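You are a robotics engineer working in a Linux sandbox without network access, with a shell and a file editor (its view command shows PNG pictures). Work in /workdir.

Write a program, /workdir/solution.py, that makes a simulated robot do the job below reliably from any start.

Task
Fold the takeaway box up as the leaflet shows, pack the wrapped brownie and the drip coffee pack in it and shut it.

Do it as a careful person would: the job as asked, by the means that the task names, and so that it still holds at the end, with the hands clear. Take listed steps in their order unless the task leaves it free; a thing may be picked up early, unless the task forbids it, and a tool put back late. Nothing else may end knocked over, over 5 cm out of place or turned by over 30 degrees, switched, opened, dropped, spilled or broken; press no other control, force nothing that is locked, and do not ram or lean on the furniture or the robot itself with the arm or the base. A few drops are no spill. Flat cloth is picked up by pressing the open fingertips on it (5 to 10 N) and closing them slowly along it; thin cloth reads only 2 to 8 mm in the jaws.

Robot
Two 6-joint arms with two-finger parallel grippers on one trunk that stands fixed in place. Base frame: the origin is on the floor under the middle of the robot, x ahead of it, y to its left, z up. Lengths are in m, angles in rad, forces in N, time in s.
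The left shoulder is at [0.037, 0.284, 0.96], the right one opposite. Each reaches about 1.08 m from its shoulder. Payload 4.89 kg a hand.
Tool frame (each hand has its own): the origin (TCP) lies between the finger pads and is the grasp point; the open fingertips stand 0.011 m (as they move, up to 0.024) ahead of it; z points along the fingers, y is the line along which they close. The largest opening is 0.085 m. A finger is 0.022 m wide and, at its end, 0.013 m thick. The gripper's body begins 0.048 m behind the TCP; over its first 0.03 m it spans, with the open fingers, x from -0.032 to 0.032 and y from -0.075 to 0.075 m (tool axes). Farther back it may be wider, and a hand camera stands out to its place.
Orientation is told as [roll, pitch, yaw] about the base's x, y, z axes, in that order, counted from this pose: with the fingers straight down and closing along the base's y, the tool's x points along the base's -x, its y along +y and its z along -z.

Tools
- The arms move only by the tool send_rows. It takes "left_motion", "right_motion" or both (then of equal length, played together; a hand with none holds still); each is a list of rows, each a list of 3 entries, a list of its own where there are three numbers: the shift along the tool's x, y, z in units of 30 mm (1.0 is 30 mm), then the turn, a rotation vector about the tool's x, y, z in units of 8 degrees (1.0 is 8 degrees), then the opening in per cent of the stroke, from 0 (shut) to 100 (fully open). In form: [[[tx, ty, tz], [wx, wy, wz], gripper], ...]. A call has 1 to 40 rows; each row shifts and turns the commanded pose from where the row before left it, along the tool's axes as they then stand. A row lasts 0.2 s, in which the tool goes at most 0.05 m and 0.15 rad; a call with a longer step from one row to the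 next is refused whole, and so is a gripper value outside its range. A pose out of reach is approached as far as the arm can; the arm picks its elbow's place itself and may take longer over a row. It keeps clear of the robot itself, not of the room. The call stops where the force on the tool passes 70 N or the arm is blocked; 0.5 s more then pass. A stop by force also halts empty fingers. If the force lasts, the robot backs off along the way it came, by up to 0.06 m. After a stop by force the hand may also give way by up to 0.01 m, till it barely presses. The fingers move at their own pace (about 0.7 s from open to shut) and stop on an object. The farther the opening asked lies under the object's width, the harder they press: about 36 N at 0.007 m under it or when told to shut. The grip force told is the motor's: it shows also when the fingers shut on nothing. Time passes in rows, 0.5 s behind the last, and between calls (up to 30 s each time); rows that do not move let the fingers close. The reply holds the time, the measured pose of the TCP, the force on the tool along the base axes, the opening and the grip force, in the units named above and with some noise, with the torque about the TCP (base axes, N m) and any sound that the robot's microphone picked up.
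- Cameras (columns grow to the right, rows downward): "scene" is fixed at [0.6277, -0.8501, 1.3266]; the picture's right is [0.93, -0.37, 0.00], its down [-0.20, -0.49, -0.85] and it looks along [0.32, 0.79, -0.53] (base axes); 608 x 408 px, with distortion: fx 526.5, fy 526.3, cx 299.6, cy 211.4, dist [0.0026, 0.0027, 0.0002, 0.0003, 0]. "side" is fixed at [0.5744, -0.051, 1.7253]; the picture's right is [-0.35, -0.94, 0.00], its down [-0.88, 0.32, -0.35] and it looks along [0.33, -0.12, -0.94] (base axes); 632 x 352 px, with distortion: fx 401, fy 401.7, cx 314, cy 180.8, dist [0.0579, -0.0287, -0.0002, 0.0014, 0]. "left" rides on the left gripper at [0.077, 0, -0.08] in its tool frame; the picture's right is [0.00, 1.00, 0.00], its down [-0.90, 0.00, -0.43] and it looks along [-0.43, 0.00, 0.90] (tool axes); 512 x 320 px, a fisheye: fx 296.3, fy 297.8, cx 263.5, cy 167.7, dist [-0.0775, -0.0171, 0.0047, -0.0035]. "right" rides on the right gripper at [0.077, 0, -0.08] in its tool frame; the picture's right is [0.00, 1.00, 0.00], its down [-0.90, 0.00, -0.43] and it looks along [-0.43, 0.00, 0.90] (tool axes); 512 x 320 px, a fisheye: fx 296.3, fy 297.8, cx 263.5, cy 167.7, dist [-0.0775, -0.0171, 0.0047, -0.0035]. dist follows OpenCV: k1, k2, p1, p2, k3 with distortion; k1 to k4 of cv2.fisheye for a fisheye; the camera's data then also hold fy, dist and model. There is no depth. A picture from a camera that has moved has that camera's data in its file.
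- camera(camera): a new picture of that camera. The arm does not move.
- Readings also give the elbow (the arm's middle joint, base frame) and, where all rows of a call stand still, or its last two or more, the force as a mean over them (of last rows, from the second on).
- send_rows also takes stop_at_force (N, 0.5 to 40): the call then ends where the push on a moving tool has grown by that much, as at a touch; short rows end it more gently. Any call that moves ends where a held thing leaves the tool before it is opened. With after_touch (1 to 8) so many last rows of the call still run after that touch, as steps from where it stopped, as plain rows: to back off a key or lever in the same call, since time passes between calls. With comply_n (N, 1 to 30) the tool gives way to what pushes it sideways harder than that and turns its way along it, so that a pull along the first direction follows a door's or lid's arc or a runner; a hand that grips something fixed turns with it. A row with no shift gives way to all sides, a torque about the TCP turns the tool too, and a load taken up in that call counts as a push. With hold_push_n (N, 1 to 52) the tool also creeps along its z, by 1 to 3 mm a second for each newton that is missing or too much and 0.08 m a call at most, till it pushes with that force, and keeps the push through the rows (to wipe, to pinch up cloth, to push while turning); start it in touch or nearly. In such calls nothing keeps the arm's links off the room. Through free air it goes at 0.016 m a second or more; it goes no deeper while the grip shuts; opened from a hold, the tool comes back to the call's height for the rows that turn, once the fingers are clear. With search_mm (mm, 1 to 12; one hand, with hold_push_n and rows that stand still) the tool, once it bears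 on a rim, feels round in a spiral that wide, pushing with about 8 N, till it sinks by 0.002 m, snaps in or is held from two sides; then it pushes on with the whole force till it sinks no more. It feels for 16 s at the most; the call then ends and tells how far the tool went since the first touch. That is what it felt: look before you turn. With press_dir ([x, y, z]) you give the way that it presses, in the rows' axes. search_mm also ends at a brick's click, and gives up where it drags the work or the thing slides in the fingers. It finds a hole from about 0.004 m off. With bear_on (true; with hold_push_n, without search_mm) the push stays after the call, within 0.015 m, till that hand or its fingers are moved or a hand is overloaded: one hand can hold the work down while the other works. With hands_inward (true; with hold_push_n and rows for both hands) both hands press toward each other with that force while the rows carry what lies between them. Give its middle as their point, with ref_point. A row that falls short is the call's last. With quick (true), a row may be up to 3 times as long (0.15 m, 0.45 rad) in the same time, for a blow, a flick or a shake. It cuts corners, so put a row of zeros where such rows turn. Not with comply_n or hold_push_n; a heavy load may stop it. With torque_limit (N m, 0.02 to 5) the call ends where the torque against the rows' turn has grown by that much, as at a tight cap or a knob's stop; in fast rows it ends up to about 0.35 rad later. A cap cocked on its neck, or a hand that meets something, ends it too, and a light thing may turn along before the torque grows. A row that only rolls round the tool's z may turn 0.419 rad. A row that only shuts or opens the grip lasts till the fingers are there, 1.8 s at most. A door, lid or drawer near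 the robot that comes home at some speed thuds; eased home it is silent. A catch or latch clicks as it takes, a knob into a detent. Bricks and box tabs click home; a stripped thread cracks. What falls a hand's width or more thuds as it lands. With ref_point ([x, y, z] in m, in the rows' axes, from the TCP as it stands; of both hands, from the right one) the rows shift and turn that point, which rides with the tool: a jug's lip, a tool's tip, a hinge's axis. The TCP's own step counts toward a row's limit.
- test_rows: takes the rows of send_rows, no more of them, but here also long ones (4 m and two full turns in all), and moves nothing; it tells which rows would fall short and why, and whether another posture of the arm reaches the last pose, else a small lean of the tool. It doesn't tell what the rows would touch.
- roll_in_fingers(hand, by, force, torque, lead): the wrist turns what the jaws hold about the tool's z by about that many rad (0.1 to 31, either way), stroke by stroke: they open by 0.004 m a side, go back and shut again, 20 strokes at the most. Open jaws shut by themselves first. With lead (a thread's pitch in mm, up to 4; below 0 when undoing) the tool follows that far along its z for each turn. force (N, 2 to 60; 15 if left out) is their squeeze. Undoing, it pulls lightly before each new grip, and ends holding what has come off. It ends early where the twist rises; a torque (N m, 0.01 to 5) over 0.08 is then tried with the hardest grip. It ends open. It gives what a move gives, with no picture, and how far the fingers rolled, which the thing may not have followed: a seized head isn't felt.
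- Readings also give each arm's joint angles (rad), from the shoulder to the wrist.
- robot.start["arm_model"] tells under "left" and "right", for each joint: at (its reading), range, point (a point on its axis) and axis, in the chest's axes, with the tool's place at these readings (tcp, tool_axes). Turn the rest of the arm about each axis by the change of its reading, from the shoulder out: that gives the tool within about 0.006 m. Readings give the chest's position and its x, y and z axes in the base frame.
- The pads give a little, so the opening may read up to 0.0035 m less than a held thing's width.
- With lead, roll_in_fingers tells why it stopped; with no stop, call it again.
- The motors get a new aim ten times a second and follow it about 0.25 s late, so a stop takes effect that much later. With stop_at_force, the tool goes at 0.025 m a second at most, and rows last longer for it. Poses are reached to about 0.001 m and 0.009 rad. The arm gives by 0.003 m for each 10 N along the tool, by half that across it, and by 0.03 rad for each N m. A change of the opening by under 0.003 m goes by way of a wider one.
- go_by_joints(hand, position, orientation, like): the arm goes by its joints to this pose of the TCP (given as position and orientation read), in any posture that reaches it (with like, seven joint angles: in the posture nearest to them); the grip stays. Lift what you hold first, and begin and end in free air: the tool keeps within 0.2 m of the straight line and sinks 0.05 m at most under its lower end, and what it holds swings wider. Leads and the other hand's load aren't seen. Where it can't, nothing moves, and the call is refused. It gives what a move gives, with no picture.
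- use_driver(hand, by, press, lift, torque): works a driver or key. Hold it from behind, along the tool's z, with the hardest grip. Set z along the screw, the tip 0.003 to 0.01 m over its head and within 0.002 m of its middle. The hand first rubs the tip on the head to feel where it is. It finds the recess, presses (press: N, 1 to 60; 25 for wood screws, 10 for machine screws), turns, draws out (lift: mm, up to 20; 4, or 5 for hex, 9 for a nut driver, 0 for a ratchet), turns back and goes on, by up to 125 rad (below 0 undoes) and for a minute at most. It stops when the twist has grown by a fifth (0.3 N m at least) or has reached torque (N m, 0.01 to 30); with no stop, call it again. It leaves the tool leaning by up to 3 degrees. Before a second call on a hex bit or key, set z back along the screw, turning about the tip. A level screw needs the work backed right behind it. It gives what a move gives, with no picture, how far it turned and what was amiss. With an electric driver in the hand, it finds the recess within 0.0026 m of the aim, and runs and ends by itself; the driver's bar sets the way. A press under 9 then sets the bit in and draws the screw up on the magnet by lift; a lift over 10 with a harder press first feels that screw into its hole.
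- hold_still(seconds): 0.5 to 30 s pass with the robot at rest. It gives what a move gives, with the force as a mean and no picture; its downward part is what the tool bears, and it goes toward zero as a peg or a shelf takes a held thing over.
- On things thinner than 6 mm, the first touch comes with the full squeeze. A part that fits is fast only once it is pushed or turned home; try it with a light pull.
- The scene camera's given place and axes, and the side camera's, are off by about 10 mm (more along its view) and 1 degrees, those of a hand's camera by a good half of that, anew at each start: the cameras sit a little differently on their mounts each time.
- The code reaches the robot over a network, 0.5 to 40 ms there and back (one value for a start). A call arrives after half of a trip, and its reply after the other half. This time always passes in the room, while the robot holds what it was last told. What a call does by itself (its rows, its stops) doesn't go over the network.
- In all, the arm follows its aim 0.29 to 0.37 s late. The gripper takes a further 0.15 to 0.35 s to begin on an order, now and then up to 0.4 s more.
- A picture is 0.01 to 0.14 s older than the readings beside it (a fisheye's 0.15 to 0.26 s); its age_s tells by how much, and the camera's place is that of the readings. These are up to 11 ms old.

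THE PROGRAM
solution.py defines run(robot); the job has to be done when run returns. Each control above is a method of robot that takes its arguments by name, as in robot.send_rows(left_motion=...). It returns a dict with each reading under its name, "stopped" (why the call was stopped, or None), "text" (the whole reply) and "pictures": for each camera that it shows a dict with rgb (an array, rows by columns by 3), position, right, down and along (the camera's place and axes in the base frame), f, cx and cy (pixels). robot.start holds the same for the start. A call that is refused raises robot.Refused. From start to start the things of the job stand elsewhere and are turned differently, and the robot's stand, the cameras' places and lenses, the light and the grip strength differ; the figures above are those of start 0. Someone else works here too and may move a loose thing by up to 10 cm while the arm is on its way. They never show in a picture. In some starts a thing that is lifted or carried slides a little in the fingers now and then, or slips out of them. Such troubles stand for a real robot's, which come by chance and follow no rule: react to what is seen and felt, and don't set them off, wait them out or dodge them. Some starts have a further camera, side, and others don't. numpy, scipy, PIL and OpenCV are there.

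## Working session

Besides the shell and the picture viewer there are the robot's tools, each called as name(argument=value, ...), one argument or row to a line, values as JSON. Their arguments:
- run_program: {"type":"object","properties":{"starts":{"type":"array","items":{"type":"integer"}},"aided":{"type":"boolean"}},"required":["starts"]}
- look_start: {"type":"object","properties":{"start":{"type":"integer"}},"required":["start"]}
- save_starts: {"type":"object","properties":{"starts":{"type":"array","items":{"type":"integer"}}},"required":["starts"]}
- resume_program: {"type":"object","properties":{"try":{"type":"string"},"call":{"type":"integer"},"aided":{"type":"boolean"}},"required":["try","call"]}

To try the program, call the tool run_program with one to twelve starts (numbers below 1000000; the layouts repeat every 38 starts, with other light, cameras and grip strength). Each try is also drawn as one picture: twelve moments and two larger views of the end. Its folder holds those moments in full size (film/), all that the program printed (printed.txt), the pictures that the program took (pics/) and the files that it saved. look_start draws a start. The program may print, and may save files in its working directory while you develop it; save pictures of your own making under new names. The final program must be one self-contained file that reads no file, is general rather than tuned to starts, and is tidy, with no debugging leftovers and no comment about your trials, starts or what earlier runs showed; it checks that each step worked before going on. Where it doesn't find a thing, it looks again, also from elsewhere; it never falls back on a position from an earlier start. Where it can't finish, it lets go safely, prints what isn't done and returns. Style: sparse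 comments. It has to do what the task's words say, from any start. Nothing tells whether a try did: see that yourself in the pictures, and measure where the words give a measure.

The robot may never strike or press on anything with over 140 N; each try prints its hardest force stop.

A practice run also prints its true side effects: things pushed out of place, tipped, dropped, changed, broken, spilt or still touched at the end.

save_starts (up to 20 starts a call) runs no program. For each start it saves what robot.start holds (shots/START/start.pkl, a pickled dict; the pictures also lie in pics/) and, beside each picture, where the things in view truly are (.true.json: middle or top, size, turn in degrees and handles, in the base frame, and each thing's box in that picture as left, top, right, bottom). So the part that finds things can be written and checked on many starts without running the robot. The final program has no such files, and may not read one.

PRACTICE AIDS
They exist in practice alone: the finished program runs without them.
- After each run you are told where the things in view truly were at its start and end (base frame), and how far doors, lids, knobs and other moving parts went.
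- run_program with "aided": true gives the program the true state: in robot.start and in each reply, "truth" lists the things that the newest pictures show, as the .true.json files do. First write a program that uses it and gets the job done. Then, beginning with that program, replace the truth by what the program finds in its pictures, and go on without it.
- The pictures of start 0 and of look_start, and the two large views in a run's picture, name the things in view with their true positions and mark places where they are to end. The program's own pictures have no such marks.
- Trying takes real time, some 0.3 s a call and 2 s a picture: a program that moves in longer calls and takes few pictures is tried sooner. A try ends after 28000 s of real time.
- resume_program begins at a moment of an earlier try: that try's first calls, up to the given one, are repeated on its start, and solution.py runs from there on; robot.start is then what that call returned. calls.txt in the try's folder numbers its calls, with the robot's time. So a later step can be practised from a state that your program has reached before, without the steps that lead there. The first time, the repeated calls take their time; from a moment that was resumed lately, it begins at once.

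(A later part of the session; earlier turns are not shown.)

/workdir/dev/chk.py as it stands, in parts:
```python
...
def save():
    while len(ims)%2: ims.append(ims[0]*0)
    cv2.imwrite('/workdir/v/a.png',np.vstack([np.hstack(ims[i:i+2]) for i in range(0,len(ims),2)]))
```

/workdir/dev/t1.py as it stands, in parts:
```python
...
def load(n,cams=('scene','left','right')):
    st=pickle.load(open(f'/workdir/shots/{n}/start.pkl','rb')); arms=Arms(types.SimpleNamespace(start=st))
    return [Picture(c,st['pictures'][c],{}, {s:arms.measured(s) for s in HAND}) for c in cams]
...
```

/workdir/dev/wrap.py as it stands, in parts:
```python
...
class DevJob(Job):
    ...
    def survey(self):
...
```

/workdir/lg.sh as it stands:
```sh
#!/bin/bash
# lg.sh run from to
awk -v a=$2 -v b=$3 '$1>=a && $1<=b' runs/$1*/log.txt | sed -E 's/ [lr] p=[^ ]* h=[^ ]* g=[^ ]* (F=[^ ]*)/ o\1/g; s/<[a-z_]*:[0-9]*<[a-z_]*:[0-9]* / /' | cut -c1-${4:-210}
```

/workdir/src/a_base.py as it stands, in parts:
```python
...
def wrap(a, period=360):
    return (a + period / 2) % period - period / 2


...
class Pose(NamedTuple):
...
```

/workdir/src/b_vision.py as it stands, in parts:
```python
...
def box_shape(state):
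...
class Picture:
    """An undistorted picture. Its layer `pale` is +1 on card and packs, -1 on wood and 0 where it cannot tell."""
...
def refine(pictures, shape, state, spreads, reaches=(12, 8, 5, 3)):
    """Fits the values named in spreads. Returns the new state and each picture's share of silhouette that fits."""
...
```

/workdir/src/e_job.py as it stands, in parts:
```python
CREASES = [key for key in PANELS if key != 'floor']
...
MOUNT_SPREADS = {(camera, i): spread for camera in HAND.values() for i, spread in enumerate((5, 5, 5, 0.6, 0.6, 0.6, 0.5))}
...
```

resume_program(
  try="065_start16",
  call=63,
  aided=true,
)

```text
start 16: the program ran to its end; ended at 321 s after 234 calls; force stops 0; side effects: takeaway box is still touched; takeaway box left side is still touched; picture: runs/068_start16/film.png
truly, at the start (base frame, m): takeaway box middle [0.8, 0.01, 0.749], turned -90.0 degrees; wrapped brownie middle [1.013, 0.208, 0.756], turned -128.0 degrees; takeaway box inside top [0.804, 0.01, 0.751], turned -90.0 degrees; drip coffee pack middle [0.921, -0.247, 0.756], turned 37.0 degrees; takeaway box left inner wall middle [0.8, 0.191, 0.749], turned to -0.0 degrees (shut 90.0, open 0.0); takeaway box left wall top middle [0.8, 0.16, 0.749], turned to -0.0 degrees (shut 90.0, open 0.0); takeaway box left front ear middle [0.729, 0.114, 0.749], turned to -0.0 degrees (shut 90.0, open 0.0); takeaway box left outer wall middle [0.8, 0.128, 0.749], turned to 0.0 degrees (shut 90.0, open 0.0); takeaway box left back ear middle [0.871, 0.114, 0.749], turned to 0.0 degrees (shut 90.0, open 0.0); takeaway box right front ear middle [0.729, -0.094, 0.749], turned to -0.0 degrees (shut 90.0, open 0.0); takeaway box front wall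 middle [0.727, 0.01, 0.749], turned to 0.0 degrees (shut 90.0, open 0.0); takeaway box left lid wing middle [0.944, 0.108, 0.749], turned to 0.0 degrees (shut 90.0, open 0.0); takeaway box right inner wall middle [0.8, -0.171, 0.749], turned to -0.0 degrees (shut 90.0, open 0.0); takeaway box right wall top middle [0.8, -0.14, 0.749], turned to -0.0 degrees (shut 90.0, open 0.0); takeaway box right outer wall middle [0.8, -0.108, 0.749], turned to 0.0 degrees (shut 90.0, open 0.0); takeaway box back wall middle [0.873, 0.01, 0.749], turned to -0.0 degrees (shut 90.0, open 0.0)
truly, at the end (base frame, m): takeaway box middle [0.757, 0.01, 0.749], turned -97.0 degrees; wrapped brownie middle [1.012, 0.208, 0.756], turned -128.0 degrees; takeaway box inside top [0.761, 0.009, 0.751], turned -97.0 degrees; drip coffee pack middle [0.92, -0.247, 0.756], turned 37.0 degrees; takeaway box left back ear middle [0.84, 0.104, 0.751], turned to 0.0 degrees (shut 90.0, open 0.0); takeaway box left outer wall middle [0.771, 0.126, 0.749], turned to -0.0 degrees (shut 90.0, open 0.0); takeaway box front wall middle [0.685, 0.018, 0.749], turned to -0.0 degrees (shut 90.0, open 0.0); takeaway box left wall top middle [0.775, 0.158, 0.749], turned to 0.6 degrees (shut 90.0, open 0.0); takeaway box back wall middle [0.829, 0.001, 0.751], turned to 2.8 degrees (shut 90.0, open 0.0); takeaway box right front ear middle [0.673, -0.085, 0.75], turned to 0.1 degrees (shut 90.0, open 0.0); takeaway box left front ear middle [0.699, 0.121, 0.75], turned to 0.1 degrees (shut 90.0, open 0.0); takeaway box left lid wing middle [0.905, 0.09, 0.774], turned to 0.0 degrees (shut 90.0, open 0.0); takeaway box left inner wall middle [0.779, 0.19, 0.75], turned to 0.1 degrees (shut 90.0, open 0.0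); box board middle [0.884, 0.01, 0.744], turned -90.0 degrees; takeaway box lid middle [0.894, -0.007, 0.774], turned to 28.8 degrees (shut 90.0, open 0.0); takeaway box right outer wall middle [0.742, -0.107, 0.75], turned to 0.1 degrees (shut 90.0, open 0.0)
truly, parts that move: takeaway box left inner wall turns from 90 (shut) to 0 (open) degrees: -0 at the start, -0 to 0.1 on the way, 0.1 at the end; takeaway box left wall top turns from 90 (shut) to 0 (open) degrees: -0 at the start, -0 to 0.6 on the way, 0.6 at the end; takeaway box left front ear turns from 90 (shut) to 0 (open) degrees: -0 at the start, -0 to 0.1 on the way, 0.1 at the end; takeaway box left outer wall turns from 90 (shut) to 0 (open) degrees: 0 at the start, 0 to 0.5 on the way, -0 at the end; takeaway box left back ear turns from 90 (shut) to 0 (open) degrees: 0 at the start, 0 to 0 on the way, 0 at the end; takeaway box right front ear turns from 90 (shut) to 0 (open) degrees: -0 at the start, -0 to 0.1 on the way, 0.1 at the end; takeaway box front wall turns from 90 (shut) to 0 (open) degrees: 0 at the start, 0 to 12.7 on the way, -0 at the end; takeaway box left lid wing turns from 90 (shut) to 0 (open) degrees: 0 at the start, 0 to 0 on the way, 0 at the end
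f=7 t=0 c=0.3 | p=3.5 h=-0.6 F=[-12  -3   2] | h=0.6 F=[-9 -2  0] a=1.0 | h=5.5 F=[-9 -4 -1] a=5.9 | h=11.7 F=[-10  -5   0] a=12.1 rest -0.0
f=12 t=0 c=0.3 | p=8.5 h=0.2 F=[-16  -5   3] | h=1.2 F=[-12  -4   0] a=0.9 | h=6.1 F=[-14  -4  -1] a=5.7 | h=11.8 F=[-12  -4  -1] a=11.4 rest 0.2
f=7 t=0 c=-1 | p=6 h=-1.6 F=[-9 -1  1] | h=0.8 F=[-10  -2  -1] a=2.3 | h=6.0 F=[-9 -3 -1] a=7.4 | h=11.1 F=[-7 -2 -2] a=12.7 rest -0.0
f=12 t=0 c=-1 | p=8.5 h=-1.0 F=[-13  -2   3] | h=0.2 F=[-12  -3   0] a=1.1 | h=4.4 F=[-11  -2  -1] a=5.2 | h=10.1 F=[-12  -1  -1] a=11.0 rest 0.4
f=7 t=0 c=-3 | p=6 h=-3.3 F=[-10  -5   2] | h=-1.1 F=[-7 -1  0] a=2.1 | h=3.5 F=[-5  1 -2] a=6.7 | h=9.3 F=[-4 -1 -2] a=9.7 rest 0.8
f=7 t=15 c=0.3 | p=13 h=0.7 F=[0 0 0] | h=3.4 F=[0 0 0] a=0.4 | h=6.4 F=[0 0 0] a=0.4 | h=12.0 F=[0 0 1] a=0.4 rest 0.4
f=12 t=15 c=0.3 | p=13 h=0.3 F=[-1  1  2] | h=1.9 F=[0 1 0] a=-0.0 | h=6.5 F=[0 1 0] a=-0.0 | h=12.3 F=[-1  0  0] a=-0.0 rest -0.0
f=7 t=15 c=-1 | p=13 h=-0.1 F=[-2  0  3] | h=2.8 F=[-1  0  0] a=-0.0 | h=5.3 F=[1 0 0] a=-0.0 | h=11.5 F=[-1 -1  0] a=-0.0 rest -0.0
f=7 t=15 c=-3 | p=13 h=-0.2 F=[-6  2  7] | h=0.0 F=[-2  2  3] a=-0.0 | h=3.1 F=[-1  0  0] a=-0.0 | h=8.7 F=[0 1 0] a=-0.0 rest -0.0
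f=7 t=0 c=0.3 | p=6 h=-0.2 F=[-11  -4   3] | h=1.3 F=[-10  -3   0] a=1.9 | h=6.1 F=[-7 -3 -2] a=6.5 | h=11.4 F=[-8 -2 -2] a=11.5 rest 0.2
f=12 t=0 c=0.3 | p=8.5 h=0.7 F=[-13  -2   3] | h=1.0 F=[-10  -3  -1] a=0.2 | h=5.8 F=[-11  -2  -1] a=4.7 | h=12.0 F=[-8 -1 -2] a=10.9 rest 0.3
f=7 t=0 c=-1 | p=8.5 h=-0.4 F=[-13  -2   4] | h=1.1 F=[-11   1  -1] a=1.6 | h=5.2 F=[-7  1 -1] a=5.9 | h=11.3 F=[-7  2 -2] a=11.8 rest 0.1
f=12 t=0 c=-1 | p=11 h=-0.8 F=[-14  -1   5] | h=-0.5 F=[-11   1   0] a=0.2 | h=3.4 F=[-11  -1  -1] a=4.2 | h=9.0 F=[-10  -1  -2] a=9.7 rest 0.5
f=7 t=0 c=-3 | p=11 h=-3.2 F=[-13  -3   6] | h=-3.2 F=[-9  2  1] a=-0.0 | h=1.0 F=[-11   1   0] a=4.0 | h=5.9 F=[-11  -2  -1] a=8.9 rest 0.6
f=7 t=15 c=0.3 | p=13 h=0.8 F=[1 0 0] | h=2.4 F=[ 0 -1  0] a=0.6 | h=6.6 F=[0 0 0] a=0.6 | h=12.5 F=[-1  0  0] a=0.6 rest 0.6
f=12 t=15 c=0.3 | p=13 h=1.1 F=[0 0 0] | h=1.6 F=[1 0 0] a=0.6 | h=6.5 F=[0 0 0] a=0.6 | h=12.2 F=[-1  0  0] a=0.6 rest 0.6
f=7 t=15 c=-1 | p=13 h=-0.9 F=[-2 -1  0] | h=0.6 F=[0 0 0] a=-0.0 | h=4.6 F=[0 0 0] a=-0.0 | h=11.0 F=[ 0 -1  0] a=-0.0 rest -0.0
f=7 t=15 c=-3 | p=13 h=-1.6 F=[-6  0  6] | h=-0.6 F=[1 0 1] a=-0.0 | h=3.0 F=[0 0 0] a=-0.0 | h=7.7 F=[ 0 -1 -1] a=-0.0 rest -0.0
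```

```bash
cd /workdir && cat dev/S.py dev/t1.py; ls runs/065_start16/pics | head -30; ls dev
```

```text
import sys,types,glob,os
S=sys.modules[__name__]
for _f in sorted(glob.glob('/workdir/src/*.py')): exec(compile(open(_f).read(),_f,'exec'),S.__dict__)
import sys,time,pickle; sys.path[:0]=['/workdir','/workdir/dev']
from S import *
import tools,types
def load(n,cams=('scene','left','right')):
    st=pickle.load(open(f'/workdir/shots/{n}/start.pkl','rb')); arms=Arms(types.SimpleNamespace(start=st))
    return [Picture(c,st['pictures'][c],{}, {s:arms.measured(s) for s in HAND}) for c in cams]
def draw(p,solids=None,pairs=None):
    im=np.dstack([p.red,p.green,p.red*p.ratio]).clip(0,255)*.75; im[...,2]+=60*(p.pale>0); im[...,1]+=40*(p.known==0); im=np.ascontiguousarray(im.clip(0,255).astype(np.uint8))
    for s in solids or []: cv2.polylines(im,[cv2.convexHull(np.int32(np.clip(p.project(s),-2000,2000)*16))],True,(255,0,0),1,cv2.LINE_AA,4)
    if pairs is not None:
        for q in pairs[2]: cv2.circle(im,tuple(np.int32(q*16).tolist()),16,(0,255,0),-1,cv2.LINE_AA,4)
    return im
if __name__=='__main__':
  ims=[]
  for n in (0,1,7,8,19,26,36):
    t=time.time(); P=load(n); T=tools.truth(n); b=T['takeaway box']
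    sc,st=search([(p,p.pale) for p in P],box_shape,{},[ground((750,0),560,z,8) for z in range(600,901,20)],range(0,360,10))
    t1=time.time()-t
    sp={'x':20,'y':20,'z':20,'yaw':8}|{(c,i):(10 if c=='scene' else 6)*(1 if i<3 else .1) for c in ('scene','left','right') for i in range(6)}
    s2,sh=refine(P,box_shape,st,sp,(20,12,8,5,3))
    e=lambda s:np.round([s['x']-b['centre'][0]*1e3,s['y']-b['centre'][1]*1e3,s['z']-748,wrap(s['yaw']-b['yaw']-90)],1)
    print(n,round(float(sc),2),e(st),e(s2),np.round(sh,2),round(t1,1),round(time.time()-t,1))
    if n in (1,8):
        for p in P: ims.append(draw(p,box_shape(s2),p.edges(box_shape(s2),3)))
  tools.sheet(ims,'v/a.png',3,.8)
000_left.json
000_left.png
000_right.json
000_right.png
000_scene.json
000_scene.png
000_side.json
000_side.png
003_left.json
003_left.png
004_right.json
004_right.png
006_left.json
006_left.png
007_right.json
007_right.png
010_left.json
010_left.png
011_right.json
011_right.png
013_left.json
013_left.png
014_right.json
014_right.png
023_right.json
023_right.png
029_right.json
029_right.png
046_right.json
046_right.png
S.py
chk.py
col.py
e1.py
e10.py
e11.py
e12.py
e13.py
e14.py
e15.py
e16.py
e17.py
e18.py
e19.py
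e2.py
e20.py
e21.py
e22.py
e23.py
e24.py
e25.py
e3.py
e4.py
e5.py
e6.py
e7.py
e8.py
e9.py
foot.py
job.py
lib0.py
lib1.py
mock.py
model.py
plan.py
scan.py
scan2.py
scan3.py
scan4.py
t1.py
wrap.py
x1.py
x2.py
```

```bash
cd /workdir && cat > dev/t2.py <<'EOF'
from t1 import *
import glob,json
from PIL import Image
def pics_of(run,shots,mounts):
    files=sorted(glob.glob(f'/workdir/runs/{run}/pics/*.png'))
    out=[]
    for n,c,d,h in shots:
        f=[f for f in files if f.endswith(f'_{c}.png') and np.allclose(json.load(open(f[:-4]+'.json'))['position'],d['position'],atol=2e-4)]
        d=dict(d,rgb=np.array(Image.open(f[-1]).convert('RGB')))
        out.append(Picture(c,d,mounts,{s:Pose(*v) for s,v in h.items()}))
    return out
if __name__=='__main__':
  for run in ('064_start0','064_start1','064_start16','064_start8','065_start16','065_start2'):
    try: D=pickle.load(open(f'/workdir/runs/{run}/survey.pkl','rb')); P=pics_of(run,D['shots'],{})
    except Exception as e: print(run,e); continue
    t=D['truth']['takeaway box']
    for name,shape in (('slab',box_shape),('top',lambda s:[q[len(q)//2:] for q in box_shape(s)])):
        box=dict.fromkeys(CREASES,0)|dict(x=t['centre'][0]*1e3+3,y=t['centre'][1]*1e3-3,z=752,yaw=t['yaw']+91)
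        b,sh=refine(P,shape,box,{'x': 20, 'y': 20, 'z': 20, 'yaw': 8} | MOUNT_SPREADS, (25, 16, 10, 6, 4, 3))
        print(run,name,len(P),np.round([b['x']-t['centre'][0]*1e3,b['y']-t['centre'][1]*1e3,b['z']-748,wrap(b['yaw']-t['yaw']-90)],1),np.round(np.mean(sh),2),np.round([b[k] for k in MOUNT_SPREADS],1))
  im=np.array(Image.open('/workdir/runs/065_start16/pics/013_left.png')); Image.fromarray(im[100:260,150:400]).resize((1250,800),Image.NEAREST).save('/workdir/v/a.png')
EOF
cd dev && python3 t2.py
```

```text
064_start0 slab 4 [ 1.5 -0.4 -3.  -0.1] 0.85 [ 2.2 -5.9  2.2 -0.1 -0.5  0.2 -0.   1.1  0.6  2.5 -0.4 -0.6  0.   0.3]
064_start0 top 4 [ 1.4 -0.2 -3.2 -0. ] 0.84 [ 2.2 -6.1  2.  -0.  -0.6  0.2  0.2  1.2  0.9  2.5 -0.5 -0.7  0.   0.4]Traceback (most recent call last):
  File "/workdir/dev/t2.py", line 19, in <module>
    b,sh=refine(P,shape,box,{'x': 20, 'y': 20, 'z': 20, 'yaw': 8} | MOUNT_SPREADS, (25, 16, 10, 6, 4, 3))
         ~~~~~~^^^^^^^^^^^^^^^^^^^^^^^^^^^^^^^^^^^^^^^^^^^^^^^^^^^^^^^^^^^^^^^^^^^^^^^^^^^^^^^^^^^^^^^^^^
  File "/workdir/src/b_vision.py", line 161, in refine
    misfit = np.concatenate(misfits(x))
ValueError: need at least one array to concatenate
```

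```bash
cd /workdir/dev && sed -i "s/for run in ('064_start0','064_start1','064_start16','064_start8','065_start16','065_start2')/for run in ('065_start16','065_start2')/" t2.py && python3 t2.py
```

```text
065_start16 slab 8 [0.4 0.3 1.8 0.1] 0.81 [ 5.2  3.2  2.6  0.7 -0.3 -0.5 -0.3  3.7  9.   3.3 -0.1  0.3  0.2 -0.2]
065_start16 top 8 [0.5 0.3 1.  0.1] 0.79 [ 5.2  3.2  2.9  0.7 -0.3 -0.5 -0.1  3.9  9.2  3.6 -0.1  0.3  0.3  0.1]
065_start2 slab 8 [0.8 0.  1.9 0.2] 0.82 [ 0.3 -0.8 -6.5 -0.3  0.4 -0.6 -0.1  3.   2.9  3.1  0.2 -0.   0.4  0. ]
065_start2 top 8 [ 0.9 -0.   1.5  0.2] 0.8 [ 0.1 -0.6 -6.6 -0.3  0.4 -0.7  0.2  3.3  3.2  3.   0.2 -0.   0.4  0.3]
```

View /workdir/v/a.png

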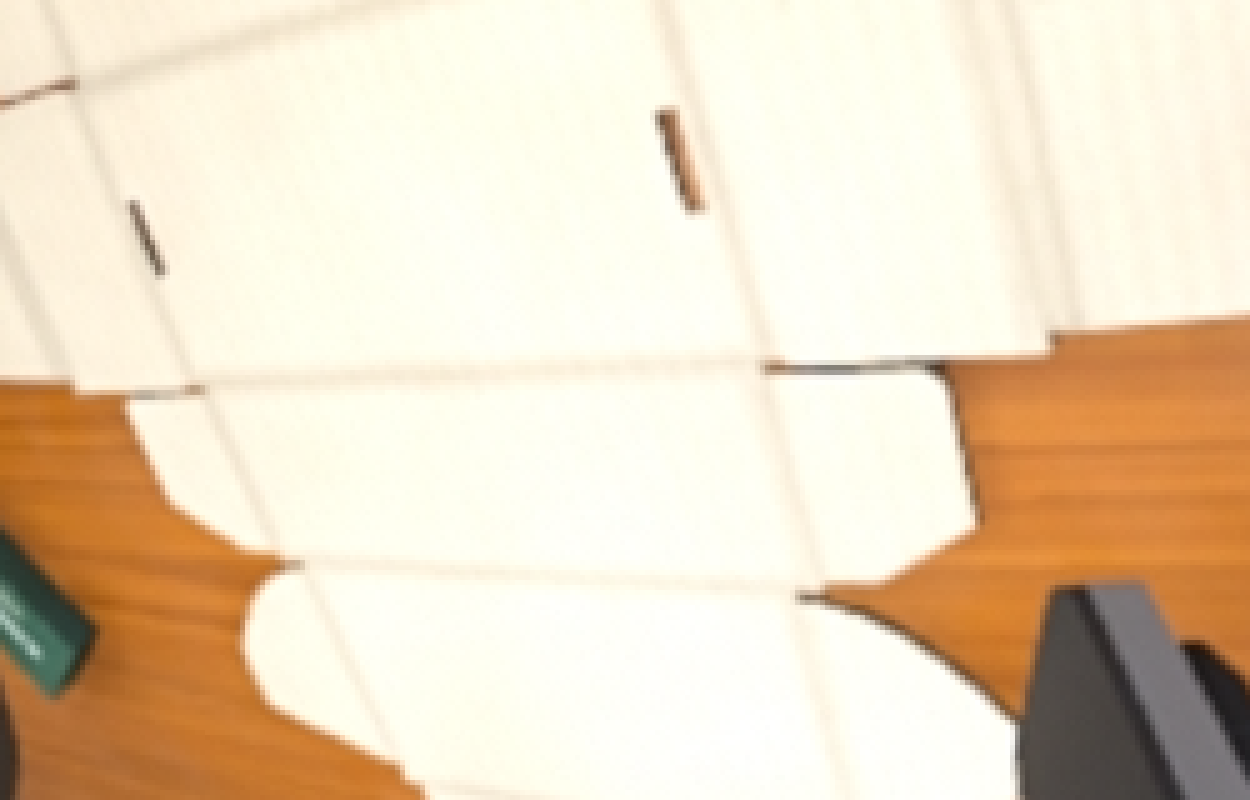

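```bash
cd /workdir && grep -n "dwell" runs/065_start16/log.txt runs/065_start2/log.txt | cut -c1-220; ./lg.sh 065_start16 101 108; ./lg.sh 065_start16 146 172 250
```

```text
runs/065_start16/log.txt:33:44 t=88 dwell:425<raise_back:863 l p=[-30,-18,13] h=-1.6 g=87.7 F=[-1,1,40] r p=[13,-67,93] h=67.4 g=2.4 F=[0,-1,9] back=154,lid=-82,eBR=-56,flap=-1,eBL=-56  
runs/065_start16/log.txt:62:76 t=148 dwell:425<raise_front:887 l p=[29,70,11] h=-0.0 g=86.1 F=[0,0,40] r p=[-8,-58,36] h=9.5 g=0.0 F=[-1,0,0] eBL=-29,back=77,eBR=-29  
runs/065_start16/log.txt:81:97 t=187 dwell:425<fold_ear:904<fold_ears:918 l p=[2,80,11] h=0.1 g=85.7 F=[0,0,34] r p=[-18,-78,37] h=11.7 g=0.0 F=[0,0,0] eBL=-29,eBR=-29,back=77  
runs/065_start16/log.txt:90:106 t=210 dwell:425<fold_ear:904<fold_ears:918 l p=[2,80,11] h=0.0 g=86.2 F=[1,0,35] r p=[19,-78,38] h=13.1 g=0.0 F=[-1,0,1] eBR=151,eBL=-29,back=80  
runs/065_start16/log.txt:108:126 t=251 dwell:425<fold_ear:904<fold_ears:918 l p=[-18,78,38] h=13.4 g=0.0 F=[1,1,0] r p=[0,-80,11] h=-0.0 g=85.5 F=[0,-2,33] eBR=89,eBL=-29,back=78  
runs/065_start16/log.txt:117:135 t=274 dwell:425<fold_ear:904<fold_ears:918 l p=[18,77,39] h=13.5 g=0.0 F=[-1,0,0] r p=[0,-80,11] h=-0.1 g=85.9 F=[1,-1,34] eBL=150,eBR=89,back=79  
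runs/065_start16/log.txt:136:156 t=326 dwell:425<raise_side:945 l p=[0,72,123] h=98.8 g=0.1 F=[1,1,1] r p=[1,-80,11] h=-0.3 g=85.9 F=[0,-2,36] eBR=89,iL=33,tL=11,wL=1,back=88,oL=88,eBL=89,lid=-38  
runs/065_start16/log.txt:145:166 t=350 dwell:425<lock_side:963 l p=[0,103,64] h=35.9 g=48.1 F=[0,0,3] r p=[1,-80,11] h=-0.6 g=86.4 F=[0,-1,35] tL=94,eBR=89,oL=88,iL=32,eBL=89,wL=1,back=88  
101 t=195 fold_ear:903<fold_ears:918 oF=[0,1,34] r* p=[61,-132,30] h=7.6 g=0.0 F=[0,0,-1] eBR=4,eBL=-29,back=85  
102 t=197 fold_ear:903<fold_ears:918 oF=[1,1,34] r* p=[27,-125,38] h=14.3 g=0.0 F=[1,-1,0] eBR=60,eBL=-29,back=90  
103 t=199 fold_ear:903<fold_ears:918 oF=[1,0,34] r* p=[17,-110,42] h=17.8 g=0.0 F=[-1,0,1] eBR=87,eBL=-29,back=91  
104 t=200 fold_ear:903<fold_ears:918 oF=[0,0,35] r* p=[14,-103,45] h=20.8 g=0.0 F=[0,-1,-1] eBR=102,eBL=-29,back=90  
105 t=202 fold_ear:903<fold_ears:918 oF=[1,1,35] r* p=[19,-78,38] h=13.2 g=0.0 F=[-1,0,0] eBR=151,eBL=-29,back=81  
106 t=210 dwell:425 oF=[1,0,35] oF=[-1,0,1] eBR=151,eBL=-29,back=80  
107 t=213 fold_ear:905<fold_ears:918 oF=[0,1,35] r* p=[20,-172,70] h=46.7 g=0.0 F=[0,0,0] eBL=-29,back=78,eBR=89  
108 t=215 look:717 oF=[-1,1,35] r* p=[-29,-148,192] h=156.6 g=85.2 F=[0,0,0] eBL=-29,back=78,lid=-39,eBR=89  
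147 t=302 bite:817<raise_side:941 l* p=[0,231,33] h=8.8 g=0.1 F=[0,0,0] oF=[-2,-2,36] eBR=89,back=88,lid=-38  
148 t=302 bite:817<raise_side:941 l* p=[0,231,33] h=8.9 g=0.1 F=[0,0,0] oF=[-1,-2,36] eBR=89,back=88,lid=-38  
149 t=304 touch:403 l* p=[0,232,22] h=-1.7 g=0.1 F=[-1,1,1] oF=[0,-2,36] eBR=89,back=88,lid=-38 stopped in row 5 (left hand): the force on the tool changed by as much as was asked; the commanded pose now lies on the row's line, as far along as the to
150 t=305 bite:819<raise_side:941 l* p=[0,229,23] h=-1.2 g=0.1 F=[0,1,1] oF=[0,-1,35] eBR=89,back=88,lid=-38  
151 t=306 bite:821<raise_side:941 l* p=[0,223,22] h=-1.9 g=0.1 F=[-2,6,1] oF=[0,-2,36] eBR=89,back=88,lid=-38  
152 t=307 bite:821<raise_side:941 l* p=[0,223,22] h=-1.9 g=0.1 F=[-1,11,1] oF=[0,-1,35] eBR=89,back=88,lid=-38  
153 t=310 raise_side:942 l* p=[0,196,69] h=45.5 g=0.1 F=[-1,2,1] oF=[-1,-1,35] eBR=89,iL=42,tL=15,back=88,eBL=89  
154 t=311 raise_side:943 l* p=[1,232,27] h=3.2 g=0.1 F=[0,0,1] oF=[-1,-1,36] eBR=89,iL=18,tL=2,back=88,lid=-38  
155 t=318 raise_side:944 l* p=[0,72,123] h=98.8 g=0.1 F=[-1,1,1] oF=[0,-1,35] eBR=89,iL=35,tL=12,wL=1,back=88,oL=86,eBL=89,lid=-38  
156 t=326 dwell:425<raise_side:945 oF=[1,1,1] oF=[0,-2,36] eBR=89,iL=33,tL=11,wL=1,back=88,oL=88,eBL=89,lid=-38  
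157 t=328 raise_side:946 l* p=[0,219,164] h=140.0 g=0.1 F=[0,-1,-1] oF=[1,-2,36] eBR=89,back=88,iL=19,lid=-38,tL=3,wL=1  
158 t=332 look:717 l* p=[-28,150,193] h=157.8 g=85.1 F=[1,0,-1] oF=[0,-2,36] eBR=89,back=88,iL=19,lid=-38,tL=3,wL=1  
160 t=334 lock_side:953 l* p=[0,202,46] h=26.3 g=0.0 F=[1,0,0] oF=[1,0,34] eBR=89,iL=19,tL=3,back=88,oL=49,eBL=89  
161 t=338 roll:956<lock_side:958 l* p=[-1,146,75] h=53.8 g=0.0 F=[-1,0,0] oF=[1,-1,33] iL=19,eBR=89,tL=3,oL=62,eBL=89,wL=1,back=88  
162 t=341 roll:956<lock_side:959 l* p=[0,108,92] h=68.8 g=0.0 F=[-1,1,0] oF=[1,-1,34] iL=20,eBR=89,tL=4,oL=88,wL=1,eBL=89,back=88  
163 t=342 roll:956<lock_side:960 l* p=[-1,125,75] h=39.2 g=47.9 F=[-1,1,1] oF=[2,-1,33] eBR=89,tL=6,iL=23,oL=87,eBL=89,wL=1,back=88  
164 t=344 roll:956<lock_side:961 l* p=[1,108,72] h=38.7 g=49.6 F=[-2,3,5] oF=[1,0,33] tL=36,eBR=89,oL=91,iL=36,eBL=93,wL=1,back=88  
165 t=345 roll:956<lock_side:962 l* p=[0,103,65] h=36.0 g=48.1 F=[0,0,2] oF=[1,-1,34] tL=94,eBR=89,oL=88,iL=32,eBL=89,wL=1,back=88  
166 t=350 dwell:425<lock_side:963 oF=[0,0,3] oF=[0,-1,35] tL=94,eBR=89,oL=88,iL=32,eBL=89,wL=1,back=88  
167 t=352 roll:956<lock_side:964 l* p=[-1,88,54] h=26.3 g=47.7 F=[0,-1,1] oF=[0,0,35] tL=96,oL=88,iL=32,eBR=89,eBL=89,wL=1,back=88  
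168 t=354 lock_side:966 l* p=[0,74,50] h=24.5 g=39.2 F=[-1,1,0] oF=[0,-1,35] tL=98,iL=35,oL=89,eBR=89,eBL=89,wL=1,back=88  
169 t=355 lock_side:966 l* p=[0,78,43] h=18.6 g=28.1 F=[2,2,2] oF=[0,-1,36] iL=53,tL=99,oL=89,eBR=89,eBL=89,wL=1,back=88  
170 t=357 lock_side:966 l* p=[0,79,42] h=17.7 g=23.5 F=[0,-1,4] oF=[0,0,36] iL=62,oL=89,tL=98,eBL=89,eBR=89,wL=1,back=88  
171 t=358 lock_side:967 l* p=[0,82,42] h=18.1 g=18.9 F=[0,-5,3] oF=[1,-1,34] iL=84,oL=89,tL=83,eBL=89,eBR=89,wL=1,back=88  
172 t=360 grip:399 l* p=[0,82,42] h=18.2 g=18.4 F=[-1,-3,4] oF=[0,-1,35] iL=86,oL=89,tL=81,eBL=89,eBR=89,wL=1,back=88  
```

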